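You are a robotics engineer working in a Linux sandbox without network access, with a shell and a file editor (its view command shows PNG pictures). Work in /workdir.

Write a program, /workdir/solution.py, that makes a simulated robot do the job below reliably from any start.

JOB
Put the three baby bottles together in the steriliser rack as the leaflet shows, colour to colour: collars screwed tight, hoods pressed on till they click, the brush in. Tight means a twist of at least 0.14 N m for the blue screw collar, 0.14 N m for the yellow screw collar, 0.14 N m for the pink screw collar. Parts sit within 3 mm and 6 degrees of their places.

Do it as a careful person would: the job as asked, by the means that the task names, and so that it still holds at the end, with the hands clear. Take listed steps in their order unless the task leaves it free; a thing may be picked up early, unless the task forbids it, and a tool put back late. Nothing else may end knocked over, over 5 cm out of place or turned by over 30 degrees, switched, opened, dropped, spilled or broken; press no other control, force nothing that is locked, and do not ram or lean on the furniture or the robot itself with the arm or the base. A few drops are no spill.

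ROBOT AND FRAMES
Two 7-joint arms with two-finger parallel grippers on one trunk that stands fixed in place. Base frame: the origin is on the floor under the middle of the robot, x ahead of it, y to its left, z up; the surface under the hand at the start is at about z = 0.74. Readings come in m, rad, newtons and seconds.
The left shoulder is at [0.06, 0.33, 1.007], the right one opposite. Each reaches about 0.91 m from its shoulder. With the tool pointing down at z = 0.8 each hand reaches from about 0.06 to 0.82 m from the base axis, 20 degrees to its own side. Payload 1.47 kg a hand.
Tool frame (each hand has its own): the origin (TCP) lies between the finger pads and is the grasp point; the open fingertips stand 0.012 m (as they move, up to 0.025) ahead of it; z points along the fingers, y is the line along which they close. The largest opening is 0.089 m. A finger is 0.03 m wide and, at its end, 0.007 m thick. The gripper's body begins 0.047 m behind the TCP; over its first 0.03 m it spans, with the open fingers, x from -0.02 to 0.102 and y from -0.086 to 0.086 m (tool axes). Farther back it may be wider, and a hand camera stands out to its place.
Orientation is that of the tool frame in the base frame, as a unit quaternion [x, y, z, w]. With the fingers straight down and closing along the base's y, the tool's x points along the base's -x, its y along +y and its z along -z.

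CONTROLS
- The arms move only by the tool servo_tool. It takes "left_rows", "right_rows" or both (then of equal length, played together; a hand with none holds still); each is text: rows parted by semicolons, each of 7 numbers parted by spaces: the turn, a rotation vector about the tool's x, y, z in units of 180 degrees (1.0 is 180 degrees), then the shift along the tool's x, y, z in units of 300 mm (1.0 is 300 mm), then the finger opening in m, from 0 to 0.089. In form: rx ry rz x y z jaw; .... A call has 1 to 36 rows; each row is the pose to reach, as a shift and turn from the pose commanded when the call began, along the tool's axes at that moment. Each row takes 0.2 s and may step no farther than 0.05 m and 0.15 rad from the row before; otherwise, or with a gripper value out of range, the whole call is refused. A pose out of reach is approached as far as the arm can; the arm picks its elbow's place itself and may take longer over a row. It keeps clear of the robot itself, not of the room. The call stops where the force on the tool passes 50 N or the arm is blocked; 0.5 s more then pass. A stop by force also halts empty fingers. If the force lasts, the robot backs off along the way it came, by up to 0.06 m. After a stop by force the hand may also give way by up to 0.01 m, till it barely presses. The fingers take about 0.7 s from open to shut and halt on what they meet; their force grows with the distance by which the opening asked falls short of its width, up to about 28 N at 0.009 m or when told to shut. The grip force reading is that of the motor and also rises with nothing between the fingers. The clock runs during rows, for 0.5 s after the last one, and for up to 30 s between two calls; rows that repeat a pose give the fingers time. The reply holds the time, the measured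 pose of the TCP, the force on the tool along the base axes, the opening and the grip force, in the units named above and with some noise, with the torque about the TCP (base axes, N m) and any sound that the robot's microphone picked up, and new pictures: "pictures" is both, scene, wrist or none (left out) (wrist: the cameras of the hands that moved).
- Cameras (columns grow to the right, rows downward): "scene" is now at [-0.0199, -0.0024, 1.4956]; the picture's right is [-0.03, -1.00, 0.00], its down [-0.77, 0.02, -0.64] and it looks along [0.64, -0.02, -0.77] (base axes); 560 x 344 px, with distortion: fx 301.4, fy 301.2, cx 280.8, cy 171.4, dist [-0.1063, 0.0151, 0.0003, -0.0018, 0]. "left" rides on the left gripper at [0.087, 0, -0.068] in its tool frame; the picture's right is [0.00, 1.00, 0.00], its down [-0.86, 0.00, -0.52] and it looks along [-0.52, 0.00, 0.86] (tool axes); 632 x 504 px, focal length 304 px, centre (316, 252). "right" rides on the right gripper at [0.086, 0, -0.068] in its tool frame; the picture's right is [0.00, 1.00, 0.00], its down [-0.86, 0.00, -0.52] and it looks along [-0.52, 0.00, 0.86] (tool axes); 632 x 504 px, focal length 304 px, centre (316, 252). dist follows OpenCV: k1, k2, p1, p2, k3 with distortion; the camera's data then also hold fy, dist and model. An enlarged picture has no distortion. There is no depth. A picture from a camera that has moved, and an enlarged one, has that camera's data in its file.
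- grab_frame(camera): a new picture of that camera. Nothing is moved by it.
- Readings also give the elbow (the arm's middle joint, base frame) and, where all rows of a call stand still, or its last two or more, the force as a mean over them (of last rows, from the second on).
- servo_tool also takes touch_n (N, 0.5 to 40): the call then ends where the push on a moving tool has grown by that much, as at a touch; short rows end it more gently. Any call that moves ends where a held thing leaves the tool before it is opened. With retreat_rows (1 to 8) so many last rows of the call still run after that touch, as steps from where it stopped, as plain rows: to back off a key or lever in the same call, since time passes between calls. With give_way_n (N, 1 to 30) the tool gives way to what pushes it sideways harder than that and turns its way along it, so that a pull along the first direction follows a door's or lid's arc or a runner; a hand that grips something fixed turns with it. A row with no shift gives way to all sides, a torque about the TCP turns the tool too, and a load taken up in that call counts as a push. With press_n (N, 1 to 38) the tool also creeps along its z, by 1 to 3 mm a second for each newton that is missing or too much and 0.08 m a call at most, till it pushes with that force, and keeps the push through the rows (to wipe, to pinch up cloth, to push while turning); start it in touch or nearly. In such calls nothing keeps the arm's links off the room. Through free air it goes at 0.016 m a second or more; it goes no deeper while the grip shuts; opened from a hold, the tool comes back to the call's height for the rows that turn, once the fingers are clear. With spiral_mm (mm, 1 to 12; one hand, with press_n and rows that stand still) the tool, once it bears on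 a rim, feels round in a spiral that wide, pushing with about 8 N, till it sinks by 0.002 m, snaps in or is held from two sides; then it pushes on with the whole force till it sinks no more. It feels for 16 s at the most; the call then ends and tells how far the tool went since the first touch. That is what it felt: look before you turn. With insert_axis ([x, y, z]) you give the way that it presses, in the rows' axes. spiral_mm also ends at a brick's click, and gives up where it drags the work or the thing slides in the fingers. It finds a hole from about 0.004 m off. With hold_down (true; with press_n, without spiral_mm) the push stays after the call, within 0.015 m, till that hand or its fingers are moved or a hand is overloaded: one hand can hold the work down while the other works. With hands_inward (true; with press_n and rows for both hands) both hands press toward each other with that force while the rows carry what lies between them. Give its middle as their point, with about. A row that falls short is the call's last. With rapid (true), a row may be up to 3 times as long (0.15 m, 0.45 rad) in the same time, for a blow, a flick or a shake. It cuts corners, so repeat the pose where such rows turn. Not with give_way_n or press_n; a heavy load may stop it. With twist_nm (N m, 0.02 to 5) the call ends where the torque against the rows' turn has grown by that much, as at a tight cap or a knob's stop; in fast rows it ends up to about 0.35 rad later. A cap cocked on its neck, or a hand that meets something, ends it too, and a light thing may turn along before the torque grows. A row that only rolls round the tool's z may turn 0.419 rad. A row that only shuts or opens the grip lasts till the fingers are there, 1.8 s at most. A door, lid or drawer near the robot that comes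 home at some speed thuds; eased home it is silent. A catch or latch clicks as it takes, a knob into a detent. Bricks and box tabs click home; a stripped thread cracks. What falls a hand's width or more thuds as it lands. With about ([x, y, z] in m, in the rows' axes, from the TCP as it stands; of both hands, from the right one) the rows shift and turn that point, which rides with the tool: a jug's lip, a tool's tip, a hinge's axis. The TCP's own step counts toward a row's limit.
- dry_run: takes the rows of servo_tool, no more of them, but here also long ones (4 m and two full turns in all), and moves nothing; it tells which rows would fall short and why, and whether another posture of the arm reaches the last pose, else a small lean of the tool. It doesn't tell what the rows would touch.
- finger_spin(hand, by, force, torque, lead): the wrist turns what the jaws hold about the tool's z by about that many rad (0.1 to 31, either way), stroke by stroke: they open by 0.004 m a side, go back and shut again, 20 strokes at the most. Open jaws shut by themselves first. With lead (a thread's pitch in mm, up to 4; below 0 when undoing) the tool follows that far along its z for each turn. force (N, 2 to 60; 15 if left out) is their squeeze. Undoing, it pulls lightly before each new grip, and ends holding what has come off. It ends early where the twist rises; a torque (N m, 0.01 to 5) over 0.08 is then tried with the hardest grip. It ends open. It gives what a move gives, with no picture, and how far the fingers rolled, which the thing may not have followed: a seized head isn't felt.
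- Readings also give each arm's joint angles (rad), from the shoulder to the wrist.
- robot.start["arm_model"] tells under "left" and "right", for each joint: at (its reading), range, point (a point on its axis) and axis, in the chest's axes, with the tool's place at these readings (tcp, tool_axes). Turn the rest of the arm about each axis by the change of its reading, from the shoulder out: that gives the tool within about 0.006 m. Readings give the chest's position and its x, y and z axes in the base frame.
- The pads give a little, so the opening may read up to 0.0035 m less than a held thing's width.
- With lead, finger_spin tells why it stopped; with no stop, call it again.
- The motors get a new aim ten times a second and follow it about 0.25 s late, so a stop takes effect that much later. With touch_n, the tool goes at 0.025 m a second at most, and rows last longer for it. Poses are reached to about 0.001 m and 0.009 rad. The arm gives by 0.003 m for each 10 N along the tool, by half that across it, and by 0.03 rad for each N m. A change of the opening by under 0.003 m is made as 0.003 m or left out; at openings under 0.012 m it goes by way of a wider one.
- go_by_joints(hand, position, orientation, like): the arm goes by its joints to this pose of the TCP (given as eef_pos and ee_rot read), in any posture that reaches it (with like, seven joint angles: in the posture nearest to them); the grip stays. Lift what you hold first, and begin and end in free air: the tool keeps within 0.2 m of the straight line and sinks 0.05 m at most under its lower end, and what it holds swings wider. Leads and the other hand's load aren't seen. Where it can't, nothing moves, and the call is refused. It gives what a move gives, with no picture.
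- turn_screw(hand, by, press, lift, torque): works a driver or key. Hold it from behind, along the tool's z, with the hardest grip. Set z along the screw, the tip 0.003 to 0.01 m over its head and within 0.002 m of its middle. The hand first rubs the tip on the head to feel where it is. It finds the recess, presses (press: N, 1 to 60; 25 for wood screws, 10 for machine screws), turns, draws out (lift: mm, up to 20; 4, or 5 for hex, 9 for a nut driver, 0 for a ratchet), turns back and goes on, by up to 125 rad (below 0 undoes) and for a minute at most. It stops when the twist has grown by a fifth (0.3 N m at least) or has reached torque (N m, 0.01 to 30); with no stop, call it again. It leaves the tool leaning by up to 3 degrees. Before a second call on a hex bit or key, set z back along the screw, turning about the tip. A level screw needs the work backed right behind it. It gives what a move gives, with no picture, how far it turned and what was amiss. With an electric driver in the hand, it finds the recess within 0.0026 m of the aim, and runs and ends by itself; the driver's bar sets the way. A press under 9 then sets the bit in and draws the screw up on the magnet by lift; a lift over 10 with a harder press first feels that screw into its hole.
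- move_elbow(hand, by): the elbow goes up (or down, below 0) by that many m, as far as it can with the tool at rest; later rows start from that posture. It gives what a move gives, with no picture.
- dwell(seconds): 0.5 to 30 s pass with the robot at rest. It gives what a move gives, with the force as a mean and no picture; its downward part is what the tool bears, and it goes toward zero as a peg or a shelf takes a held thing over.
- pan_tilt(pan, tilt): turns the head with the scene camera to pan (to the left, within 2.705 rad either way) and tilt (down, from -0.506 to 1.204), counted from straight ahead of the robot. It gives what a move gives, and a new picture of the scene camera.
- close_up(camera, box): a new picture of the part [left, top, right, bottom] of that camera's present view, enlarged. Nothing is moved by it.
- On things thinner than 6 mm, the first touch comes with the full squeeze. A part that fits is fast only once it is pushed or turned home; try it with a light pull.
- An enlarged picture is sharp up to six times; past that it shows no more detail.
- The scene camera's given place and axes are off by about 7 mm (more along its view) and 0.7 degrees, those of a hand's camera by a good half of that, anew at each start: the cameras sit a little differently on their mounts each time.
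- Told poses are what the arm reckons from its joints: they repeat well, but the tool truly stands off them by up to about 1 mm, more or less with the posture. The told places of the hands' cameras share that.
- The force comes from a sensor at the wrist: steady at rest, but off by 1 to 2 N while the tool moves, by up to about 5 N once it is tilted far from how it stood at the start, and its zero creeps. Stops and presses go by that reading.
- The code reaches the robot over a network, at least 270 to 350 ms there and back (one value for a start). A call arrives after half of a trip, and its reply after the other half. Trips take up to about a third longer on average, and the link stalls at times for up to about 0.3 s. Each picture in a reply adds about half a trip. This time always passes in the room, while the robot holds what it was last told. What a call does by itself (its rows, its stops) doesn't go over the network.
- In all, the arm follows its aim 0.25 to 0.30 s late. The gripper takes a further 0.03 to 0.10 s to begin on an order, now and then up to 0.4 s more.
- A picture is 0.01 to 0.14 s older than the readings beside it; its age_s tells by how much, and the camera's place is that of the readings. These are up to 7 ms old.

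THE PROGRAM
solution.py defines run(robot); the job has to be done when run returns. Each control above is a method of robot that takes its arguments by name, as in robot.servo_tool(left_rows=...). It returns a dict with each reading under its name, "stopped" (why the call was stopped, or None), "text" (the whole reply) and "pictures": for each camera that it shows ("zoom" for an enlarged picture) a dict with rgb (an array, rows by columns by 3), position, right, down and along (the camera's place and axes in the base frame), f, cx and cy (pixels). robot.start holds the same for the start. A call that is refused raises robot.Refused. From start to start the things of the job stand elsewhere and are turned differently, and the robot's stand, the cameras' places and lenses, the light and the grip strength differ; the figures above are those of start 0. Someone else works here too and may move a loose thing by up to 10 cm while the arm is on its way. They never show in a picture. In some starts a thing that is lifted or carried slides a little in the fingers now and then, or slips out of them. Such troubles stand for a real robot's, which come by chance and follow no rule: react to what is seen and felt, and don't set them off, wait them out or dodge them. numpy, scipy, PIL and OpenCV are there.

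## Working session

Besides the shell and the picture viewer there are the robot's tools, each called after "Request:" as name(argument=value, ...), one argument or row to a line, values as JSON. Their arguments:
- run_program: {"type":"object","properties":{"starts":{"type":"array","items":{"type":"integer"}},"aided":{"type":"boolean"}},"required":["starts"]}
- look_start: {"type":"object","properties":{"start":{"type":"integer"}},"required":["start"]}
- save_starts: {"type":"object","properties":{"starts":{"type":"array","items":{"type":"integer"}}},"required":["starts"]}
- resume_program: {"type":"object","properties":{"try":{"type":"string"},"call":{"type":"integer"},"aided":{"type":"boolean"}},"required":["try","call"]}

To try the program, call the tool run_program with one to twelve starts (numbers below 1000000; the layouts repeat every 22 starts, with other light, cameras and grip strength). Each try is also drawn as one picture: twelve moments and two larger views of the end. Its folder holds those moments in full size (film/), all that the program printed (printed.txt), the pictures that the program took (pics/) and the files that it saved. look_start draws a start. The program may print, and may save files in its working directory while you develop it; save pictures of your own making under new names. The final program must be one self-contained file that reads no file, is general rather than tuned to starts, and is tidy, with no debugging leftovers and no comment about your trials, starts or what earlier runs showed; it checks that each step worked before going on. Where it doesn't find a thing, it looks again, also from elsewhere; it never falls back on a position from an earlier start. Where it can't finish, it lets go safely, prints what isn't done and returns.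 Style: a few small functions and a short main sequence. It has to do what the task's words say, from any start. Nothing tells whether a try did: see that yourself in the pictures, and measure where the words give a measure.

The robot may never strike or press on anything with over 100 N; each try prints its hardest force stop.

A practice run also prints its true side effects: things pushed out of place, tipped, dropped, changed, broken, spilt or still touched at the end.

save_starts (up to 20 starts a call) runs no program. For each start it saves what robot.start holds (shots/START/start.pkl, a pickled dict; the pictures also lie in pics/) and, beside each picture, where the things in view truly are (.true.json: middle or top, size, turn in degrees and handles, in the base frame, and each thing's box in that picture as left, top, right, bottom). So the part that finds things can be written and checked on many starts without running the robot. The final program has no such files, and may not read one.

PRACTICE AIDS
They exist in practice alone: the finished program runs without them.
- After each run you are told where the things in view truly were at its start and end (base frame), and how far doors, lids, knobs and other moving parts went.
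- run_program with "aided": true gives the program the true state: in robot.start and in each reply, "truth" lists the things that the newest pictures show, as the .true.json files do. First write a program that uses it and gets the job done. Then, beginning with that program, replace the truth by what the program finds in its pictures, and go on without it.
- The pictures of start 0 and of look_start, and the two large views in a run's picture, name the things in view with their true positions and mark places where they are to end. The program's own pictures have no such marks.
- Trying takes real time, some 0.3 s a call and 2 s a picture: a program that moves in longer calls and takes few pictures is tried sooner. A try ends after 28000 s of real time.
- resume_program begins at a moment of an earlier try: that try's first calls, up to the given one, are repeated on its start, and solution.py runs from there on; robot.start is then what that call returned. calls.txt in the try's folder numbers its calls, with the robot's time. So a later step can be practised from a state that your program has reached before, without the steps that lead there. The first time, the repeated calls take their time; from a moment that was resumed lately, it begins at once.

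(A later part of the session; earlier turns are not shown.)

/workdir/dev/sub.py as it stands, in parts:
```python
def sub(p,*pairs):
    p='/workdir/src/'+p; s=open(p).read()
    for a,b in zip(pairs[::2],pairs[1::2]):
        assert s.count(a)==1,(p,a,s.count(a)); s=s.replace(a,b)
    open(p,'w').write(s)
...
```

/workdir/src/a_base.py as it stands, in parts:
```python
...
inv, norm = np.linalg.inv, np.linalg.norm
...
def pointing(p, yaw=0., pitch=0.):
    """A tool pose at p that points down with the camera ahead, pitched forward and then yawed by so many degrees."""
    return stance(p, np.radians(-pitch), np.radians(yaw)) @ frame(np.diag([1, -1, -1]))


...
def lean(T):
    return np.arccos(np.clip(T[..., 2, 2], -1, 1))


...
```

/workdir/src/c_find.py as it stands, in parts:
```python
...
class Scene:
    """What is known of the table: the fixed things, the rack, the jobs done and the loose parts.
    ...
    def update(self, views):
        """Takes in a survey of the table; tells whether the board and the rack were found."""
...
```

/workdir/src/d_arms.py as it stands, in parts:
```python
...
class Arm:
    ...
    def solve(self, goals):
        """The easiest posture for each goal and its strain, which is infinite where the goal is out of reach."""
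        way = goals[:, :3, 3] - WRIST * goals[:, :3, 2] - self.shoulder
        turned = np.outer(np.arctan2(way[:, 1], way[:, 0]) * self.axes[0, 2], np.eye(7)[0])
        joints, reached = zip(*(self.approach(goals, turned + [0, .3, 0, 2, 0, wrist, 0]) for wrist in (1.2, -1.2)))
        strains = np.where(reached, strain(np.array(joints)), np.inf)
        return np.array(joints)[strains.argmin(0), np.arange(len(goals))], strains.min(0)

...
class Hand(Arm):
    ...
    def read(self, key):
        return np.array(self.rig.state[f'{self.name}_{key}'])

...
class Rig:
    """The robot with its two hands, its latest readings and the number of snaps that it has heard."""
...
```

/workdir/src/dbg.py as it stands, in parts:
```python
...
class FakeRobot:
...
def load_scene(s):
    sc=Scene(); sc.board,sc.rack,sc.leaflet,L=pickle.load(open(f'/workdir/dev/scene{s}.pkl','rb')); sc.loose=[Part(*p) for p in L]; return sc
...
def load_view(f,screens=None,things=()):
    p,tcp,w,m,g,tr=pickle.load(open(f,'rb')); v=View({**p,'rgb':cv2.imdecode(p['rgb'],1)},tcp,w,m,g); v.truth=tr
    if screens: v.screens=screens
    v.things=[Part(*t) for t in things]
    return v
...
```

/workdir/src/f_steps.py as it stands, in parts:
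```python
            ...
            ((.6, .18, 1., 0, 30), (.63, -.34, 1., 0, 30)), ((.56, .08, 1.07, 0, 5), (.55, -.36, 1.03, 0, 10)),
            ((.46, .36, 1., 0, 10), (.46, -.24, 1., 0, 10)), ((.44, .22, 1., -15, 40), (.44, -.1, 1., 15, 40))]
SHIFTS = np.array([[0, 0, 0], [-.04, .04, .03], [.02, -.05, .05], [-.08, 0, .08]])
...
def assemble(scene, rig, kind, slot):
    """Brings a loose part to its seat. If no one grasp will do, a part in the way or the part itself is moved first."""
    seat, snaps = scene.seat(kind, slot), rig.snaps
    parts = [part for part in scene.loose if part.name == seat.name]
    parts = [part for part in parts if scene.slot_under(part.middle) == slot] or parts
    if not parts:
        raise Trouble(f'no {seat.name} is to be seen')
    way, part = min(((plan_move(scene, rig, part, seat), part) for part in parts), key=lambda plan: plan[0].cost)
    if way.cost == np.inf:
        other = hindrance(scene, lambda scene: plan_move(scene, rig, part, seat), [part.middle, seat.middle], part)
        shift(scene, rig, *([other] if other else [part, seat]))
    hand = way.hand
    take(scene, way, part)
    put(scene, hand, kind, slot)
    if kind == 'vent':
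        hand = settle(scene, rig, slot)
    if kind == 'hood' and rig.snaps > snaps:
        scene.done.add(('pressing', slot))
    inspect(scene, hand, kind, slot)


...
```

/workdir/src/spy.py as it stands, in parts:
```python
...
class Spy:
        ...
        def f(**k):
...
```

```bash
cd /workdir; cat src/py dev/sub.py; src/py <<'E'
rig=Rig(FakeRobot(0))
for st in [((.44,.22,1,-15,40),(.44,-.1,1,15,40)),((.48,.22,1.02,-15,40),(.48,-.1,1.02,15,40)),((.48,.24,1.02,-15,35),(.48,-.12,1.02,15,35)),((.5,.22,1.03,-15,32),(.5,-.1,1.03,15,32))]:
  for sh in SHIFTS:
    print(st[0],sh,[ (np.round(h.solve(pointing(p[:3]+sh,*p[3:])[None])[0][0],2).tolist(), np.round(h.solve(pointing(p[:3]+sh,*p[3:])[None])[1][0],1)) for h,p in zip(rig.hands,st)])
for s in SURVEYS: print(s, load_scene(s).rack[:3,3], load_scene(s).board[:3,3])
E
```

```text
#!/bin/bash
cd /workdir; (for f in src/[a-z]_*.py src/dbg.py; do cat $f; echo; done; cat -) > /tmp/run_$$.py; python3 /tmp/run_$$.py; rm /tmp/run_$$.py
def sub(p,*pairs):
    p='/workdir/src/'+p; s=open(p).read()
    for a,b in zip(pairs[::2],pairs[1::2]):
        assert s.count(a)==1,(p,a,s.count(a)); s=s.replace(a,b)
    open(p,'w').write(s)
def swap(p,first,last,new):
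    """replace from the text first up to (not including) the text last"""
    p='/workdir/src/'+p; s=open(p).read(); assert s.count(first)==1,(first,s.count(first)); a=s.index(first); b=s.index(last,a+1) if last else len(s)
    open(p,'w').write(s[:a]+new+s[b:])
(0.44, 0.22, 1, -15, 40) [0. 0. 0.] [([0.28, -0.7, 0.01, 2.86, -0.03, 0.29, 0.05], np.float64(0.9)), ([0.47, -0.47, 0.09, 2.67, -0.52, 0.31, 0.75], np.float64(0.6))]
(0.44, 0.22, 1, -15, 40) [-0.04  0.04  0.03] [([0.2, -1.0, -0.01, 2.9, 0.08, 0.54, -0.13], np.float64(0.8)), ([0.68, -0.54, 0.07, 2.61, -0.58, 0.51, 0.92], np.float64(0.3))]
(0.44, 0.22, 1, -15, 40) [ 0.02 -0.05  0.05] [([0.37, -0.61, 0.03, 2.65, -0.18, 0.42, 0.27], np.float64(0.3)), ([0.41, -0.58, 0.03, 2.62, -0.25, 0.42, 0.37], np.float64(0.3))]
(0.44, 0.22, 1, -15, 40) [-0.08  0.    0.08] [([0.38, -1.14, 0.01, 2.81, -0.1, 0.78, 0.18], np.float64(0.6)), ([0.73, -0.81, 0.06, 2.64, -0.43, 0.73, 0.75], np.float64(0.3))]
(0.48, 0.22, 1.02, -15, 40) [0. 0. 0.] [([0.26, -0.56, -0.0, 2.71, 0.01, 0.29, -0.01], np.float64(0.6)), ([0.45, -0.37, 0.06, 2.54, -0.45, 0.32, 0.63], np.float64(0.3))]
(0.48, 0.22, 1.02, -15, 40) [-0.04  0.04  0.03] [([0.18, -0.81, -0.02, 2.77, 0.11, 0.5, -0.17], np.float64(0.5)), ([0.62, -0.45, 0.06, 2.49, -0.52, 0.5, 0.8], np.float64(0.1))]
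(0.48, 0.22, 1.02, -15, 40) [ 0.02 -0.05  0.05] [([0.34, -0.48, 0.02, 2.51, -0.13, 0.43, 0.2], np.float64(0.0)), ([0.38, -0.46, 0.02, 2.48, -0.2, 0.43, 0.29], np.float64(0.0))]
(0.48, 0.22, 1.02, -15, 40) [-0.08  0.    0.08] [([0.32, -0.96, 0.01, 2.69, -0.06, 0.72, 0.1], np.float64(0.4)), ([0.64, -0.7, 0.05, 2.53, -0.38, 0.69, 0.64], np.float64(0.1))]
(0.48, 0.24, 1.02, -15, 35) [0. 0. 0.] [([0.21, -0.55, -0.01, 2.65, 0.07, 0.43, -0.11], np.float64(0.3)), ([0.46, -0.39, 0.03, 2.52, -0.28, 0.43, 0.45], np.float64(0.1))]
(0.48, 0.24, 1.02, -15, 35) [-0.04  0.04  0.03] [([0.11, -0.78, -0.02, 2.69, 0.14, 0.63, -0.25], np.float64(0.4)), ([0.61, -0.46, 0.03, 2.47, -0.37, 0.59, 0.63], np.float64(0.0))]
(0.48, 0.24, 1.02, -15, 35) [ 0.02 -0.05  0.05] [([0.31, -0.48, 0.01, 2.45, -0.05, 0.56, 0.09], np.float64(0.0)), ([0.35, -0.45, 0.01, 2.43, -0.1, 0.56, 0.17], np.float64(0.0))]
(0.48, 0.24, 1.02, -15, 35) [-0.08  0.    0.08] [([0.26, -0.92, -0.0, 2.62, 0.0, 0.83, -0.01], np.float64(0.2)), ([0.61, -0.7, 0.03, 2.5, -0.27, 0.79, 0.51], np.float64(0.0))]
(0.5, 0.22, 1.03, -15, 32) [0. 0. 0.] [([0.24, -0.45, -0.0, 2.52, 0.02, 0.52, -0.03], np.float64(0.0)), ([0.5, -0.28, 0.02, 2.37, -0.25, 0.53, 0.44], np.float64(0.0))]
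(0.5, 0.22, 1.03, -15, 32) [-0.04  0.04  0.03] [([0.16, -0.66, -0.01, 2.57, 0.08, 0.68, -0.16], np.float64(0.1)), ([0.64, -0.35, 0.02, 2.32, -0.32, 0.67, 0.6], np.float64(0.0))]
(0.5, 0.22, 1.03, -15, 32) [ 0.02 -0.05  0.05] [([0.34, -0.36, 0.0, 2.3, -0.07, 0.65, 0.13], np.float64(0.0)), ([0.39, -0.34, 0.01, 2.28, -0.11, 0.65, 0.2], np.float64(0.0))]
(0.5, 0.22, 1.03, -15, 32) [-0.08  0.    0.08] [([0.3, -0.78, 0.0, 2.5, -0.03, 0.87, 0.06], np.float64(0.0)), ([0.63, -0.57, 0.02, 2.35, -0.26, 0.85, 0.51], np.float64(0.0))]
0 [0.543  0.0536 0.76  ] [0.618 0.054 0.752]
1 [0.5431 0.0529 0.76  ] [0.618 0.052 0.752]
2 [0.5426 0.0036 0.76  ] [0.616 0.004 0.752]
3 [0.5433 0.0539 0.76  ] [0.618 0.054 0.752]
5 [ 0.5427 -0.0458  0.76  ] [ 0.618 -0.046  0.752]
10 [0.542  0.0522 0.76  ] [0.618 0.054 0.752]
12 [ 0.5436 -0.0462  0.76  ] [ 0.618 -0.046  0.752]
13 [0.5437 0.0035 0.76  ] [0.618 0.004 0.752]
15 [0.5427 0.1527 0.76  ] [0.618 0.152 0.752]
18 [0.5433 0.1534 0.76  ] [0.618 0.154 0.752]
19 [0.5435 0.0535 0.76  ] [0.618 0.054 0.752]
21 [ 0.5431 -0.0465  0.76  ] [ 0.618 -0.044  0.752]
```

```bash
cd /workdir; python3 - <<'E'
exec(open('/workdir/dev/sub.py').read())
sub('f_steps.py',"((.44, .22, 1., -15, 40), (.44, -.1, 1., 15, 40))]","((.47, .24, 1.02, -15, 37), (.47, -.12, 1.02, 15, 37))]")
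E
((echo "SS=[0,18,1];VERBOSE=1"; cat dev/mock.py)|src/py > /tmp/m1.txt 2>&1 &
(echo "SS=[10,13,12];VERBOSE=1"; cat dev/mock.py)|src/py > /tmp/m2.txt 2>&1 ; wait); cat /tmp/m1.txt /tmp/m2.txt
```

```text
Not done: nothing
0 82s rows 1187 calls 352 swings 62 legs [57  5] t 7 lift 0.23 0.11 brr22:0.0/0 bol55:0.0/0 bor55:0.1/15 bor55:1.5/60 ver40:0.4/0 ver17:0.9/0 vel40:3.3/90 ver17:0.9/0 [spare 13 legs 2 z 1.14 l ] vel40:4.1/90NEG vel17:1.0/0 tel30:0.1/0 tel30:0.1/0 tel30:0.0/0 cor52:0.1/15 cor52:0.5/30 col52:0.0/0 col52:1.2/0 cor52:1.4/0 col52:1.2/0 hor49:0.0/0 hol49:0.1/0 hol49:0.1/0 hol0:0.0/0 hol0:0.0/0 hol0:0.1/0
Not done: nothing
18 83s rows 1194 calls 340 swings 56 legs [56] t 4 lift 0.20 0.13 brr22:0.1/15 bor55:2.9/75NEG bor55:0.0/0 bor55:0.1/15 vel40:1.7/60 vel17:0.9/0 vel40:1.8/60 vel17:0.9/0 vel40:1.7/60 vel17:0.9/0 tel30:0.1/0 tel30:0.1/0 tel30:0.2/0 col52:0.2/15 col52:0.1/0 col52:0.1/0 col52:1.2/0 cor52:1.4/0 col52:1.2/0 hor49:0.2/15 hol49:0.1/0 hol49:0.0/0 hol0:0.0/0 hol0:0.0/0 hol0:0.1/0
Not done: nothing
1 83s rows 1190 calls 346 swings 62 legs [62] t 4 lift 0.13 0.11 brr22:0.2/15 bol55:0.0/0 bor55:0.1/15 bor55:0.1/15 ver40:0.4/0 ver17:0.9/0 vel40:1.8/60 ver17:0.9/0 vel40:1.7/60 vel17:0.9/0 tel30:0.0/0 tel30:0.9/45 tel30:3.2/97 cor52:0.4/15 cor52:0.0/0 col52:0.1/0 col52:1.2/0 cor52:1.4/0 col52:1.1/0 hor49:0.1/0 hol49:0.1/15 hol49:0.1/0 hol0:0.0/0 hol0:0.0/0 hol0:0.1/0
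('bottle', 'pink'): the pink bottle had to be moved first
Not done: nothing
10 111s rows 1337 calls 370 swings 66 legs [64  2] t 6 lift 0.15 0.15 brr22:0.1/15 bol55:0.0/0 bor55:4.8/33 bor55:1.9/30 bor55:0.1/15 bol55:1.6/60 vel40:1.2/45 vel17:0.9/0 ver40:1.7/60 ver17:0.9/0 ver40:2.4/75 vel17:0.9/0 tel30:0.1/0 tel30:0.1/15 tel30:0.4/30 cor52:0.1/0 cor52:0.0/0 col52:0.1/0 col52:1.2/0 cor52:1.4/0 col52:1.1/0 hor49:0.1/0 hol49:0.1/0 hol49:0.0/0 hol0:0.0/0 hol0:0.0/0 hol0:0.1/0
('bottle', 'pink'): the pink bottle had to be moved first
('screwing', 'yellow'): the blue hood had to be moved first
Not done: nothing
13 100s rows 1473 calls 390 swings 72 legs [71  1] t 6 lift 0.18 0.11 brr22:0.1/15 bol55:0.1/15 bor55:1.7/15 bor55:0.7/15 bor55:0.0/0 bor55:0.9/45 vel40:2.5/75 ver17:0.9/0 vel40:2.8/75 ver17:0.9/0 [spare 15 legs 1 z 0.94 l ] vel17:1.8/60 vel17:1.0/0 tel30:0.1/0 tel30:0.2/0 tel30:1.3/60 cor52:0.0/0 col52:0.1/0 col52:0.1/15 hol49:1.4/23 hol49:0.1/0 cor52:1.4/0 col52:1.2/0 col52:1.2/0 hor49:0.1/0 hol49:0.2/0 hol49:0.1/0 hol0:0.0/0 hor0:0.1/0 hol0:0.1/0
Not done: nothing
12 92s rows 1191 calls 347 swings 59 legs [56  3] t 5 lift 0.14 0.18 brr22:0.0/0 bor55:0.2/15 bor55:0.2/15 bor55:0.1/0 vel40:1.8/60 vel17:0.9/0 ver40:1.7/60 ver17:0.9/0 vel40:1.8/60 vel17:0.9/0 tel30:0.0/0 tel30:0.1/15 tel30:3.3/97 col52:0.1/0 cor52:0.4/30 cor52:0.1/0 cor52:1.3/0 cor52:1.4/0 col52:1.2/0 hor49:0.3/15 hol49:0.1/15 hol49:0.0/0 hol0:0.0/0 hor0:0.1/0 hor0:0.1/0
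```

```bash
cd /workdir; python3 - <<'E'
exec(open('/workdir/dev/sub.py').read())
sub('f_steps.py',"    if kind == 'vent':\n        hand = settle","    if kind == 'vent' and hand.span > .02:\n        hand = settle")
E
cat dev/surveys.py dev/vents.py; ls runs | tail -30 | tr '\n' ' '; ls runs/046_start44 | head -20; du -sh runs; df -h /workdir | tail -1
```

```text
import glob,re,os
def surveys(pat):
    for run in sorted(glob.glob('/workdir/runs/'+pat)):
        name=os.path.basename(run); txt=open(run+'/trace.txt').read(); cks=sorted(int(f[-8:-4]) for f in glob.glob(run+'/ck_*'))
        for m in re.finditer(r'survey #(\d+) ',txt):
            n=int(m[1]); fs=[f for f in sorted(glob.glob(run+'/v/0*.pkl')) if n-5<int(os.path.basename(f)[:4])<=n]
            yield name,n,cks,[load_view(f) for f in fs]
def scene_of(name,n):
    c=pickle.load(open(f'/workdir/runs/{name}/ck_{n:04d}.pkl','rb')); sc=Scene(); sc.board,sc.rack,sc.leaflet,sc.done,L=c['scene']; sc.loose=[Part(*p) for p in L]; return sc
import re,glob,sys
KIND=sys.argv[2] if len(sys.argv)>2 else 'vent'
for f in sorted(glob.glob(f'/workdir/runs/{sys.argv[1]}*/trace.txt')):
    for job in re.split(r'\n    == ',open(f).read())[1:]:
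        if not job.startswith(KIND): continue
        job=job.split('TROUBLE')[0]+('TROUBLE' if 'TROUBLE' in job else '')
        L=job.split('\n'); way=[l for l in L if l.startswith('      way ')]
        if not way: continue
        w=re.search(r'way (\w)\w+ cost=\S+ w=(\S+) slant=(\d+) tilt=(\d+) p=\[(.*?)\]',way[-1]); goal=[float(x) for x in w[5].split()]
        calls=[l for l in L if l.startswith('#')]
        if len(calls)<4: continue
        touch=[l for l in calls if 'touch_n' in l][-1]; p=eval(re.search(r'p=(\[.*?\])',touch)[1]); F=re.search(r'F=(\[.*?\])',touch)[1]
        held=[l for l in L if 'held' in l and 'fit' in l][-4:]; e=re.search(r'err=\[(.*?)\] tilt (\S+)',held[0]) 
        base=[l for l in L if 'fit' in l and 'n=2' in l and 'held' not in l][-1]; b=re.search(r'err=\[(.*?)\]',base)
        ins=[l for l in L if 'fit' in l][-2:]; r=[re.search(r'score=(\S+).*tilt (\S+)',l) for l in ins]
        src=re.search(r'tilt \S+/(\S+)',[l for l in L if 'fit' in l][0])
        print(f.split('/')[-2][1:].replace('_start','/'),L[0].split()[1][0],L[0].split()[2],f'src{src[1] if src else "":>4} {w[1]} w{w[2][3:]} sl{w[3]:>3} short{(p[2]-goal[2])*1000:5.1f} held[{" ".join(e[1].split()[:2]) if e else ""}] {e[2] if e else ""} rack[{" ".join(b[1].split()[:2]) if b else ""}] ->',*[f'{x[1]} {x[2]}' for x in r if x],'!!' if job.endswith('TROUBLE') else '')
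041_start7 042_start22 042_start35 042_start37 042_start41 043_start19 044_start12 044_start18 044_start35 044_start41 045_start12 045_start23 045_start24 045_start25 045_start26 045_start27 045_start30 045_start32 046_start28 046_start29 046_start31 046_start33 046_start34 046_start36 046_start38 046_start39 046_start40 046_start42 046_start43 046_start44 calls.txt
ck_0005.pkl
ck_0022.pkl
ck_0037.pkl
ck_0053.pkl
ck_0068.pkl
ck_0077.pkl
ck_0098.pkl
ck_0107.pkl
ck_0122.pkl
ck_0138.pkl
ck_0161.pkl
ck_0181.pkl
ck_0197.pkl
ck_0212.pkl
ck_0218.pkl
ck_0225.pkl
film
film.png
pics
6.8G	runs
/dev/vda        252G  8.4G   73G  11% /
```

```bash
cd /workdir; cat > dev/first.py <<'E'
import glob,os
KINDS = {'bottle': 'bottle', 'collar': 'collar', 'hood': 'hood', 'tube': 'vent', 'teat': 'teat', 'brush': 'brush'}
for run in sorted(glob.glob('/workdir/runs/'+PAT)):
    cks=sorted(int(f[-8:-4]) for f in glob.glob(run+'/ck_*')); n=cks[0]
    V=[load_view(f) for f in sorted(glob.glob(run+'/v/0*.pkl')) if int(os.path.basename(f)[:4])<=n]
    sc=Scene(); t0=time.time(); ok=sc.update(V); dt=time.time()-t0
    T={}
    for v in V:
        for t in v.truth or []: T[(t['name'],tuple(np.round(t['centre'],2)))]=t
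    T=[t for t in T.values() if KINDS.get(t['name'].split()[-1])]
    out=[]
    for p in sc.loose:
        c=[t for t in T if KINDS[t['name'].split()[-1]]==p.kind]
        t=min(c,key=lambda t:norm(p.middle-t['centre'])); e=norm(p.middle-t['centre'])*1000; dt_=abs(np.degrees(lean(p.pose))-t.get('tilt',0))
        if e>3.5 or dt_>6: out.append(f"{p.name} e={e:.0f} tilt {np.degrees(lean(p.pose)):.0f}/{t.get('tilt')}")
    print(os.path.basename(run),ok,len(V),len(sc.loose),f'{dt:.0f}s',out,flush=True)
E
(echo "PAT='04[56]*'"; cat dev/first.py)|src/py > /tmp/s.txt 2>&1; cat /tmp/s.txt; src/build dev "MOST=8"
```

```text
045_start12 True 12 16 27s []
045_start23 True 12 16 18s []
045_start24 True 12 16 23s []
045_start25 True 12 16 19s []
045_start26 True 12 16 21s []
045_start27 True 12 16 22s []
045_start30 True 12 16 32s []
045_start32 True 12 16 18s []
046_start28 True 12 16 14s []
046_start29 True 12 16 29s []
046_start31 True 12 16 16s ['pink hood e=5 tilt 3/0']
046_start33 True 12 16 15s ['vent e=4 tilt 75/74']
046_start34 True 12 16 22s []
046_start36 True 12 16 14s []
046_start38 True 12 16 21s ['brush e=4 tilt 0/0']
046_start39 True 12 16 16s []
046_start40 True 12 16 19s []
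046_start42 True 12 16 22s ['vent e=8 tilt 82/74']
046_start43 True 12 16 23s ['teat e=4 tilt 27/27', 'pink collar e=5 tilt 0/0']
046_start44 True 12 16 24s []
1602 lines
```

Request:
run_program(
  starts=[66,62,55,50,58,60,56,54,57,46,45,53],
  aided=true,
)

```text
start 66: the program ran to its end; ended at 1274 s after 437 calls; force stops 0; side effects: none; picture: runs/047_start66/film.png
truly, at the start (base frame, m): blue baby bottle middle [0.625, -0.441, 0.768], turned 180.0 degrees; vent tube middle [0.739, 0.248, 0.766], turned 45.0 degrees; rubber teat middle [0.577, 0.398, 0.773], turned -179.0 degrees; yellow baby bottle middle [0.667, 0.245, 0.808], turned 89.0 degrees; vent tube middle [0.448, 0.022, 0.777], turned -136.0 degrees; rubber teat middle [0.655, 0.392, 0.773], turned 11.0 degrees; pink baby bottle middle [0.757, -0.279, 0.808], turned -118.0 degrees; vent tube middle [0.782, 0.475, 0.754], turned -56.0 degrees; rubber teat middle [0.464, 0.316, 0.773], turned 25.0 degrees; teat brush middle [0.643, -0.157, 0.808], turned -163.0 degrees; blue screw collar middle [0.462, -0.157, 0.766], turned 25.0 degrees; blue bottle hood middle [0.679, 0.161, 0.773], turned -109.0 degrees; yellow screw collar middle [0.493, -0.361, 0.762], turned 17.0 degrees; yellow bottle hood middle [0.602, -0.222, 0.773], turned 67.0 degrees; pink screw collar middle [0.448, -0.265, 0.764], turned 138.0 degrees; pink bottle hood middle [0.552, 0.326, 0.773], turned -2.0 degrees
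truly, at the end (base frame, m): blue baby bottle middle [0.546, 0.149, 0.816], turned -31.0 degrees; vent tube middle [0.543, -0.041, 0.851], turned 103.0 degrees; yellow baby bottle middle [0.545, 0.054, 0.816], turned 65.0 degrees; pink baby bottle middle [0.543, -0.041, 0.816], turned -104.0 degrees; teat brush middle [0.606, 0.007, 0.816], turned -139.0 degrees; blue screw collar middle [0.546, 0.149, 0.874], turned 54.0 degrees; blue bottle hood middle [0.546, 0.149, 0.904], turned -106.0 degrees; yellow screw collar middle [0.545, 0.054, 0.874], turned 115.0 degrees; yellow bottle hood middle [0.545, 0.054, 0.904], turned 98.0 degrees; pink screw collar middle [0.543, -0.041, 0.874], turned 64.0 degrees; pink bottle hood middle [0.543, -0.041, 0.904], turned -31.0 degrees
Not done: nothing
real 1850 s, sim 1273.3 s

start 62: the program ran to its end; ended at 1270 s after 431 calls; force stops 0; side effects: none; picture: runs/047_start62/film.png
truly, at the start (base frame, m): blue baby bottle middle [0.806, -0.121, 0.796], turned 121.0 degrees; vent tube middle [0.652, 0.396, 0.766], turned -90.0 degrees; rubber teat middle [0.705, 0.545, 0.773], turned 156.0 degrees; yellow baby bottle middle [0.361, 0.284, 0.768], turned 84.0 degrees; vent tube middle [0.637, 0.326, 0.766], turned -94.0 degrees; rubber teat middle [0.74, 0.353, 0.773], turned -119.0 degrees; pink baby bottle middle [0.683, -0.217, 0.808], turned -74.0 degrees; vent tube middle [0.517, 0.568, 0.76], turned -7.0 degrees; rubber teat middle [0.461, 0.118, 0.773], turned 106.0 degrees; teat brush middle [0.732, -0.039, 0.808], turned -118.0 degrees; blue screw collar middle [0.492, -0.091, 0.766], turned -167.0 degrees; blue bottle hood middle [0.644, 0.477, 0.773], turned 168.0 degrees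; yellow screw collar middle [0.626, -0.123, 0.766], turned 65.0 degrees; yellow bottle hood middle [0.608, -0.233, 0.773], turned 5.0 degrees; pink screw collar middle [0.718, 0.168, 0.766], turned 142.0 degrees; pink bottle hood middle [0.559, 0.356, 0.773], turned -51.0 degrees
truly, at the end (base frame, m): blue baby bottle middle [0.548, 0.247, 0.816], turned 160.0 degrees; yellow baby bottle middle [0.548, 0.153, 0.816], turned -89.0 degrees; pink baby bottle middle [0.548, 0.057, 0.816], turned -59.0 degrees; teat brush middle [0.61, 0.105, 0.816], turned -101.0 degrees; blue screw collar middle [0.548, 0.247, 0.874], turned -125.0 degrees; blue bottle hood middle [0.548, 0.247, 0.904], turned 151.0 degrees; yellow screw collar middle [0.548, 0.153, 0.874], turned 96.0 degrees; yellow bottle hood middle [0.548, 0.153, 0.904], turned 19.0 degrees; pink screw collar middle [0.548, 0.057, 0.874], turned 120.0 degrees; pink bottle hood middle [0.548, 0.057, 0.904], turned -90.0 degrees
Not done: nothing
real 1870 s, sim 1270.1 s

start 55: the program ran to its end; ended at 1344 s after 463 calls; force stops 0; side effects: none; picture: runs/047_start55/film.png
truly, at the start (base frame, m): blue baby bottle middle [0.723, -0.037, 0.808], turned -90.0 degrees; rubber teat middle [0.585, 0.409, 0.773], turned -18.0 degrees; yellow baby bottle middle [0.729, 0.285, 0.808], turned -34.0 degrees; vent tube middle [0.471, 0.567, 0.777], turned 41.0 degrees; rubber teat middle [0.776, 0.403, 0.773], turned -104.0 degrees; pink baby bottle middle [0.744, -0.119, 0.808], turned -81.0 degrees; vent tube middle [0.447, 0.217, 0.777], turned 118.0 degrees; rubber teat middle [0.442, 0.378, 0.767], turned 26.0 degrees; teat brush middle [0.722, 0.047, 0.808], turned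 -6.0 degrees; blue screw collar middle [0.506, -0.056, 0.766], turned -152.0 degrees; blue bottle hood middle [0.684, 0.175, 0.773], turned -13.0 degrees; yellow screw collar middle [0.516, -0.223, 0.766], turned 46.0 degrees; yellow bottle hood middle [0.634, -0.243, 0.773], turned 42.0 degrees; pink screw collar middle [0.618, -0.035, 0.766], turned 84.0 degrees; pink bottle hood middle [0.698, 0.428, 0.773], turned -22.0 degrees; steriliser rack middle [0.565, 0.153, 0.77], turned -90.0 degrees
truly, at the end (base frame, m): blue baby bottle middle [0.543, 0.248, 0.816], turned -87.0 degrees; yellow baby bottle middle [0.544, 0.152, 0.816], turned -68.0 degrees; pink baby bottle middle [0.545, 0.057, 0.816], turned -96.0 degrees; teat brush middle [0.606, 0.105, 0.816], turned 9.0 degrees; blue screw collar middle [0.543, 0.248, 0.874], turned -119.0 degrees; blue bottle hood middle [0.543, 0.248, 0.904], turned -1.0 degrees; yellow screw collar middle [0.544, 0.152, 0.874], turned 74.0 degrees; yellow bottle hood middle [0.544, 0.152, 0.904], turned 107.0 degrees; pink screw collar middle [0.545, 0.057, 0.874], turned 77.0 degrees; pink bottle hood middle [0.545, 0.057, 0.904], turned -59.0 degrees
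('vent', 'blue'): the part does not sit in its place
('teat', 'yellow'): the teat is not where it was
Not done: nothing
real 2011 s, sim 1343.8 s

start 50: the program ran to its end; ended at 1302 s after 441 calls; force stops 0; side effects: none; picture: runs/047_start50/film.png
truly, at the start (base frame, m): blue baby bottle middle [0.729, -0.141, 0.808], turned -111.0 degrees; vent tube middle [0.524, 0.413, 0.777], turned 41.0 degrees; rubber teat middle [0.724, 0.287, 0.773], turned 9.0 degrees; yellow baby bottle middle [0.603, 0.389, 0.808], turned 117.0 degrees; vent tube middle [0.663, 0.06, 0.766], turned 3.0 degrees; rubber teat middle [0.442, 0.307, 0.767], turned 174.0 degrees; pink baby bottle middle [0.699, -0.358, 0.808], turned 15.0 degrees; vent tube middle [0.655, 0.305, 0.766], turned 16.0 degrees; rubber teat middle [0.439, -0.044, 0.767], turned -108.0 degrees; teat brush middle [0.723, -0.077, 0.808], turned 90.0 degrees; blue screw collar middle [0.473, -0.343, 0.766], turned 76.0 degrees; blue bottle hood middle [0.649, 0.213, 0.773], turned 84.0 degrees; yellow screw collar middle [0.513, -0.221, 0.766], turned -36.0 degrees; yellow bottle hood middle [0.59, -0.31, 0.773], turned -149.0 degrees; pink screw collar middle [0.6, -0.407, 0.764], turned -161.0 degrees; pink bottle hood middle [0.733, 0.391, 0.773], turned 30.0 degrees
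truly, at the end (base frame, m): blue baby bottle middle [0.544, 0.098, 0.816], turned -80.0 degrees; yellow baby bottle middle [0.544, 0.003, 0.816], turned 70.0 degrees; pink baby bottle middle [0.544, -0.092, 0.816], turned 39.0 degrees; teat brush middle [0.605, -0.044, 0.816], turned 48.0 degrees; blue screw collar middle [0.544, 0.098, 0.874], turned 125.0 degrees; blue bottle hood middle [0.544, 0.098, 0.904], turned 81.0 degrees; yellow screw collar middle [0.544, 0.003, 0.874], turned -16.0 degrees; yellow bottle hood middle [0.544, 0.003, 0.904], turned -106.0 degrees; pink screw collar middle [0.544, -0.092, 0.874], turned -72.0 degrees; pink bottle hood middle [0.544, -0.092, 0.904], turned -17.0 degrees
('vent', 'yellow'): the vent is not where it was
Not done: nothing
real 1952 s, sim 1301.9 s

start 58: the program ran to its end; ended at 1379 s after 471 calls; force stops 0; side effects: none; picture: runs/047_start58/film.png
truly, at the start (base frame, m): blue baby bottle middle [0.721, -0.022, 0.808], turned -168.0 degrees; vent tube middle [0.608, 0.419, 0.766], turned 98.0 degrees; rubber teat middle [0.794, 0.489, 0.767], turned -91.0 degrees; yellow baby bottle middle [0.684, 0.519, 0.808], turned 34.0 degrees; vent tube middle [0.562, 0.567, 0.777], turned 59.0 degrees; rubber teat middle [0.439, 0.22, 0.767], turned 156.0 degrees; pink baby bottle middle [0.746, -0.226, 0.808], turned 136.0 degrees; vent tube middle [0.453, 0.306, 0.777], turned 79.0 degrees; rubber teat middle [0.748, 0.207, 0.773], turned -175.0 degrees; teat brush middle [0.74, -0.116, 0.808], turned -40.0 degrees; blue screw collar middle [0.446, -0.044, 0.763], turned 43.0 degrees; blue bottle hood middle [0.478, 0.42, 0.773], turned -7.0 degrees; yellow screw collar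 middle [0.577, -0.198, 0.766], turned -35.0 degrees; yellow bottle hood middle [0.623, -0.122, 0.773], turned 90.0 degrees; pink screw collar middle [0.581, -0.041, 0.766], turned 30.0 degrees; pink bottle hood middle [0.72, 0.403, 0.773], turned -101.0 degrees
truly, at the end (base frame, m): blue baby bottle middle [0.544, 0.248, 0.816], turned -154.0 degrees; yellow baby bottle middle [0.544, 0.153, 0.816], turned -16.0 degrees; pink baby bottle middle [0.544, 0.058, 0.816], turned 152.0 degrees; teat brush middle [0.606, 0.106, 0.816], turned -1.0 degrees; blue screw collar middle [0.544, 0.248, 0.874], turned 60.0 degrees; blue bottle hood middle [0.544, 0.248, 0.904], turned -23.0 degrees; yellow screw collar middle [0.544, 0.153, 0.874], turned -5.0 degrees; yellow bottle hood middle [0.544, 0.153, 0.904], turned 123.0 degrees; pink screw collar middle [0.544, 0.058, 0.874], turned 29.0 degrees; pink bottle hood middle [0.544, 0.058, 0.904], turned -125.0 degrees
('teat', 'blue'): the part does not sit in its place
('teat', 'blue'): the teat had to be moved first
Not done: nothing
real 1974 s, sim 1379.0 s

start 60: the program ran to its end; ended at 1360 s after 463 calls; force stops 0; side effects: none; picture: runs/047_start60/film.png
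truly, at the start (base frame, m): blue baby bottle middle [0.679, -0.261, 0.808], turned -127.0 degrees; vent tube middle [0.462, 0.422, 0.759], turned -127.0 degrees; rubber teat middle [0.592, 0.438, 0.773], turned -128.0 degrees; yellow baby bottle middle [0.748, 0.242, 0.808], turned 94.0 degrees; vent tube middle [0.607, 0.25, 0.766], turned 170.0 degrees; rubber teat middle [0.798, 0.401, 0.767], turned -66.0 degrees; pink baby bottle middle [0.677, -0.027, 0.808], turned 100.0 degrees; vent tube middle [0.719, 0.146, 0.766], turned 65.0 degrees; rubber teat middle [0.538, 0.272, 0.773], turned -1.0 degrees; teat brush middle [0.75, -0.31, 0.808], turned -150.0 degrees; blue screw collar middle [0.544, -0.264, 0.766], turned -97.0 degrees; blue bottle hood middle [0.66, 0.403, 0.773], turned 7.0 degrees; yellow screw collar middle [0.611, -0.159, 0.766], turned -137.0 degrees; yellow bottle hood middle [0.446, 0.062, 0.77], turned 135.0 degrees; pink screw collar middle [0.446, -0.127, 0.763], turned -22.0 degrees; pink bottle hood middle [0.674, 0.332, 0.773], turned -73.0 degrees
truly, at the end (base frame, m): blue baby bottle middle [0.544, 0.148, 0.816], turned -89.0 degrees; yellow baby bottle middle [0.545, 0.053, 0.816], turned 60.0 degrees; pink baby bottle middle [0.545, -0.042, 0.816], turned 106.0 degrees; teat brush middle [0.606, 0.006, 0.816], turned -114.0 degrees; blue screw collar middle [0.544, 0.148, 0.874], turned -80.0 degrees; blue bottle hood middle [0.544, 0.148, 0.904], turned -20.0 degrees; yellow screw collar middle [0.545, 0.053, 0.874], turned -106.0 degrees; yellow bottle hood middle [0.545, 0.053, 0.904], turned 150.0 degrees; pink screw collar middle [0.545, -0.042, 0.874], turned 85.0 degrees; pink bottle hood middle [0.545,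 -0.042, 0.904], turned -87.0 degrees
('teat', 'blue'): the fingers missed the teat
('screwing', 'yellow'): the yellow hood had to be moved first
Not done: nothing
real 1935 s, sim 1359.6 s

start 56: the program ran to its end; ended at 1396 s after 468 calls; force stops 0; side effects: none; picture: runs/047_start56/film.png
truly, at the start (base frame, m): blue baby bottle middle [0.658, -0.278, 0.808], turned -125.0 degrees; vent tube middle [0.462, 0.312, 0.766], turned 172.0 degrees; rubber teat middle [0.606, 0.263, 0.773], turned -84.0 degrees; yellow baby bottle middle [0.704, -0.017, 0.808], turned 179.0 degrees; vent tube middle [0.471, 0.155, 0.766], turned -6.0 degrees; rubber teat middle [0.753, 0.052, 0.773], turned 13.0 degrees; pink baby bottle middle [0.736, -0.431, 0.808], turned -49.0 degrees; vent tube middle [0.749, 0.314, 0.766], turned -162.0 degrees; rubber teat middle [0.6, 0.396, 0.752], turned 177.0 degrees; teat brush middle [0.675, -0.204, 0.808], turned 165.0 degrees; blue screw collar middle [0.622, -0.391, 0.766], turned -101.0 degrees; blue bottle hood middle [0.586, 0.166, 0.773], turned -85.0 degrees; yellow screw collar middle [0.444, -0.228, 0.762], turned 168.0 degrees; yellow bottle hood middle [0.466, -0.441, 0.77], turned -106.0 degrees; pink screw collar middle [0.45, -0.311, 0.764], turned 142.0 degrees; pink bottle hood middle [0.739, 0.187, 0.773], turned -151.0 degrees
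truly, at the end (base frame, m): blue baby bottle middle [0.544, 0.05, 0.816], turned -89.0 degrees; yellow baby bottle middle [0.544, -0.046, 0.816], turned 162.0 degrees; pink baby bottle middle [0.544, -0.14, 0.816], turned -18.0 degrees; teat brush middle [0.606, -0.093, 0.816], turned 178.0 degrees; blue screw collar middle [0.544, 0.05, 0.874], turned -62.0 degrees; blue bottle hood middle [0.544, 0.05, 0.904], turned -93.0 degrees; yellow screw collar middle [0.544, -0.046, 0.874], turned 162.0 degrees; yellow bottle hood middle [0.544, -0.046, 0.904], turned -44.0 degrees; pink screw collar middle [0.544, -0.14, 0.874], turned -139.0 degrees; pink bottle hood middle [0.544, -0.14, 0.904], turned -173.0 degrees
('vent', 'blue'): the part does not sit in its place
Not done: nothing
real 2038 s, sim 1395.9 s

start 54: the program ran to its end; ended at 1487 s after 506 calls; force stops 0; side effects: none; picture: runs/047_start54/film.png
truly, at the start (base frame, m): blue baby bottle middle [0.694, -0.259, 0.808], turned 109.0 degrees; vent tube middle [0.454, 0.131, 0.76], turned 31.0 degrees; rubber teat middle [0.442, 0.414, 0.767], turned 177.0 degrees; yellow baby bottle middle [0.613, 0.26, 0.808], turned -117.0 degrees; vent tube middle [0.774, 0.392, 0.76], turned -128.0 degrees; rubber teat middle [0.677, 0.04, 0.773], turned 3.0 degrees; pink baby bottle middle [0.875, -0.226, 0.768], turned -88.0 degrees; vent tube middle [0.445, 0.223, 0.759], turned 104.0 degrees; rubber teat middle [0.733, 0.08, 0.773], turned 176.0 degrees; teat brush middle [0.735, -0.059, 0.808], turned 35.0 degrees; blue screw collar middle [0.502, -0.165, 0.766], turned 179.0 degrees; blue bottle hood middle [0.683, 0.446, 0.773], turned 128.0 degrees; yellow screw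 collar middle [0.619, -0.32, 0.766], turned 92.0 degrees; yellow bottle hood middle [0.481, -0.289, 0.773], turned 40.0 degrees; pink screw collar middle [0.596, -0.224, 0.766], turned -24.0 degrees; pink bottle hood middle [0.468, 0.259, 0.773], turned 18.0 degrees
truly, at the end (base frame, m): blue baby bottle middle [0.545, 0.148, 0.816], turned 157.0 degrees; yellow baby bottle middle [0.545, 0.053, 0.816], turned -161.0 degrees; pink baby bottle middle [0.545, -0.042, 0.816], turned -85.0 degrees; teat brush middle [0.607, 0.006, 0.816], turned 63.0 degrees; blue screw collar middle [0.545, 0.148, 0.874], turned -152.0 degrees; blue bottle hood middle [0.545, 0.148, 0.904], turned 101.0 degrees; yellow screw collar middle [0.545, 0.053, 0.874], turned 133.0 degrees; yellow bottle hood middle [0.545, 0.053, 0.904], turned 86.0 degrees; pink screw collar middle [0.545, -0.042, 0.874], turned -6.0 degrees; pink bottle hood middle [0.545, -0.042, 0.904], turned 5.0 degrees
('brush', 'socket'): stopped in row 3 (right hand): the held thing left the tool; the commanded pose is now the measured one
('bottle', 'pink'): the pink bottle had to be moved first
('vent', 'blue'): the part does not sit in its place
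Not done: nothing
real 2104 s, sim 1487.2 s

start 57: the program ran to its end; ended at 1533 s after 506 calls; force stops 0; side effects: none; picture: runs/047_start57/film.png
truly, at the start (base frame, m): blue baby bottle middle [0.681, -0.145, 0.808], turned -167.0 degrees; vent tube middle [0.727, 0.208, 0.766], turned 25.0 degrees; rubber teat middle [0.791, 0.376, 0.768], turned -178.0 degrees; yellow baby bottle middle [0.705, 0.129, 0.808], turned -87.0 degrees; vent tube middle [0.633, 0.176, 0.766], turned 92.0 degrees; rubber teat middle [0.577, 0.233, 0.773], turned -161.0 degrees; pink baby bottle middle [0.861, -0.3, 0.768], turned -90.0 degrees; vent tube middle [0.504, 0.237, 0.766], turned 90.0 degrees; rubber teat middle [0.675, 0.36, 0.773], turned 134.0 degrees; teat brush middle [0.756, -0.203, 0.808], turned -5.0 degrees; blue screw collar middle [0.446, -0.09, 0.763], turned 59.0 degrees; blue bottle hood middle [0.442, -0.001, 0.769], turned 154.0 degrees; yellow screw collar middle [0.579, -0.212, 0.766], turned 154.0 degrees; yellow bottle hood middle [0.488, -0.251, 0.773], turned -149.0 degrees; pink screw collar middle [0.674, 0.06, 0.766], turned -89.0 degrees; pink bottle hood middle [0.542, 0.374, 0.773], turned -62.0 degrees
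truly, at the end (base frame, m): blue baby bottle middle [0.544, 0.1, 0.816], turned -147.0 degrees; vent tube middle [0.544, 0.006, 0.851], turned -33.0 degrees; yellow baby bottle middle [0.544, 0.006, 0.816], turned -112.0 degrees; pink baby bottle middle [0.544, -0.09, 0.816], turned 15.0 degrees; teat brush middle [0.606, -0.042, 0.816], turned 15.0 degrees; blue screw collar middle [0.544, 0.1, 0.874], turned 76.0 degrees; blue bottle hood middle [0.544, 0.1, 0.904], turned -73.0 degrees; yellow screw collar middle [0.544, 0.006, 0.874], turned 175.0 degrees; yellow bottle hood middle [0.544, 0.006, 0.904], turned -121.0 degrees; pink screw collar middle [0.544, -0.09, 0.874], turned -94.0 degrees; pink bottle hood middle [0.544, -0.09, 0.904], turned -109.0 degrees
('bottle', 'pink'): the pink bottle had to be moved first
('teat', 'blue'): the part does not sit in its place
('teat', 'blue'): the teat had to be moved first
('screwing', 'yellow'): the blue hood had to be moved first
Not done: nothing
real 2138 s, sim 1532.4 s

start 46: the program ran to its end; ended at 1264 s after 433 calls; force stops 0; side effects: none; picture: runs/047_start46/film.png
truly, at the start (base frame, m): blue baby bottle middle [0.689, -0.193, 0.808], turned -36.0 degrees; vent tube middle [0.649, 0.195, 0.766], turned -152.0 degrees; rubber teat middle [0.733, 0.28, 0.773], turned -160.0 degrees; yellow baby bottle middle [0.723, 0.193, 0.808], turned -90.0 degrees; vent tube middle [0.673, 0.339, 0.766], turned -145.0 degrees; rubber teat middle [0.439, 0.337, 0.767], turned -26.0 degrees; pink baby bottle middle [0.712, -0.37, 0.808], turned -145.0 degrees; vent tube middle [0.609, 0.409, 0.777], turned -6.0 degrees; rubber teat middle [0.722, -0.012, 0.773], turned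 123.0 degrees; teat brush middle [0.757, -0.099, 0.808], turned -32.0 degrees; blue screw collar middle [0.446, -0.248, 0.763], turned -90.0 degrees; blue bottle hood middle [0.723, 0.093, 0.773], turned 90.0 degrees; yellow screw collar middle [0.463, -0.162, 0.766], turned 94.0 degrees; yellow bottle hood middle [0.443, -0.364, 0.769], turned 23.0 degrees; pink screw collar middle [0.443, -0.023, 0.762], turned -105.0 degrees; pink bottle hood middle [0.789, 0.356, 0.77], turned 171.0 degrees
truly, at the end (base frame, m): blue baby bottle middle [0.545, 0.097, 0.816], turned -5.0 degrees; yellow baby bottle middle [0.545, 0.002, 0.816], turned -123.0 degrees; pink baby bottle middle [0.545, -0.093, 0.816], turned -115.0 degrees; vent tube middle [0.545, 0.002, 0.851], turned -82.0 degrees; teat brush middle [0.607, -0.045, 0.816], turned -11.0 degrees; blue screw collar middle [0.545, 0.097, 0.874], turned 38.0 degrees; blue bottle hood middle [0.545, 0.097, 0.904], turned 103.0 degrees; yellow screw collar middle [0.545, 0.002, 0.874], turned 93.0 degrees; yellow bottle hood middle [0.545, 0.002, 0.904], turned 135.0 degrees; pink screw collar middle [0.545, -0.093, 0.874], turned -110.0 degrees; pink bottle hood middle [0.545, -0.093, 0.904], turned -112.0 degrees
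Not done: nothing
real 1812 s, sim 1264.0 s

start 45: the program ran to its end; ended at 1409 s after 475 calls; force stops 0; side effects: none; picture: runs/047_start45/film.png
truly, at the start (base frame, m): blue baby bottle middle [0.681, -0.312, 0.808], turned 89.0 degrees; vent tube middle [0.553, 0.405, 0.766], turned -168.0 degrees; rubber teat middle [0.793, 0.352, 0.768], turned 4.0 degrees; yellow baby bottle middle [0.677, 0.178, 0.808], turned -173.0 degrees; vent tube middle [0.672, 0.414, 0.766], turned -51.0 degrees; rubber teat middle [0.414, 0.332, 0.752], turned -103.0 degrees; pink baby bottle middle [0.69, -0.046, 0.808], turned 170.0 degrees; vent tube middle [0.452, 0.02, 0.777], turned -169.0 degrees; rubber teat middle [0.626, 0.263, 0.773], turned -25.0 degrees; teat brush middle [0.823, -0.209, 0.796], turned 30.0 degrees; blue screw collar middle [0.501, -0.137, 0.766], turned 119.0 degrees; blue bottle hood middle [0.683, 0.042, 0.773], turned -148.0 degrees; yellow screw collar middle [0.464, -0.347, 0.762], turned -77.0 degrees; yellow bottle hood middle [0.614, -0.298, 0.773], turned -88.0 degrees; pink screw collar middle [0.616, -0.222, 0.766], turned 178.0 degrees; steriliser rack middle [0.565, 0.053, 0.77], turned -90.0 degrees
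truly, at the end (base frame, m): blue baby bottle middle [0.545, 0.148, 0.816], turned 136.0 degrees; yellow baby bottle middle [0.544, 0.053, 0.816], turned 161.0 degrees; pink baby bottle middle [0.544, -0.042, 0.816], turned 162.0 degrees; teat brush middle [0.605, 0.006, 0.816], turned 55.0 degrees; blue screw collar middle [0.545, 0.148, 0.874], turned 162.0 degrees; blue bottle hood middle [0.545, 0.148, 0.904], turned -131.0 degrees; yellow screw collar middle [0.544, 0.053, 0.874], turned 33.0 degrees; yellow bottle hood middle [0.544, 0.053, 0.904], turned -46.0 degrees; pink screw collar middle [0.544, -0.042, 0.874], turned 167.0 degrees; pink bottle hood middle [0.544, -0.042, 0.904], turned 129.0 degrees
('vent', 'blue'): the part does not sit in its place
('teat', 'pink'): the teat has nothing to go onto
Not done: nothing
real 1980 s, sim 1408.6 s

start 53: the program ran to its end; ended at 1252 s after 441 calls; force stops 0; side effects: none; picture: runs/047_start53/film.png
truly, at the start (base frame, m): blue baby bottle middle [0.702, -0.22, 0.808], turned 27.0 degrees; vent tube middle [0.742, 0.431, 0.766], turned -78.0 degrees; rubber teat middle [0.615, 0.418, 0.773], turned 111.0 degrees; yellow baby bottle middle [0.712, 0.285, 0.808], turned 86.0 degrees; vent tube middle [0.57, 0.564, 0.777], turned 4.0 degrees; rubber teat middle [0.728, 0.533, 0.773], turned -34.0 degrees; pink baby bottle middle [0.752, -0.133, 0.808], turned -166.0 degrees; vent tube middle [0.696, 0.354, 0.766], turned -107.0 degrees; rubber teat middle [0.461, 0.19, 0.773], turned -21.0 degrees; teat brush middle [0.708, 0.035, 0.808], turned 20.0 degrees; blue screw collar middle [0.464, -0.113, 0.766], turned -123.0 degrees; blue bottle hood middle [0.739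, 0.185, 0.773], turned 24.0 degrees; yellow screw collar middle [0.476, -0.217, 0.766], turned 50.0 degrees; yellow bottle hood middle [0.623, -0.122, 0.773], turned 90.0 degrees; pink screw collar middle [0.589, -0.217, 0.766], turned -52.0 degrees; pink bottle hood middle [0.649, 0.536, 0.773], turned 139.0 degrees
truly, at the end (base frame, m): blue baby bottle middle [0.544, 0.249, 0.816], turned 75.0 degrees; yellow baby bottle middle [0.544, 0.154, 0.816], turned 60.0 degrees; pink baby bottle middle [0.544, 0.059, 0.816], turned -146.0 degrees; teat brush middle [0.605, 0.107, 0.816], turned 25.0 degrees; blue screw collar middle [0.544, 0.249, 0.874], turned -85.0 degrees; blue bottle hood middle [0.544, 0.249, 0.904], turned 38.0 degrees; yellow screw collar middle [0.544, 0.154, 0.874], turned 112.0 degrees; yellow bottle hood middle [0.544, 0.154, 0.904], turned 123.0 degrees; pink screw collar middle [0.544, 0.059, 0.874], turned -29.0 degrees; pink bottle hood middle [0.544, 0.059, 0.904], turned 105.0 degrees
Not done: nothing
real 1816 s, sim 1251.9 s
```

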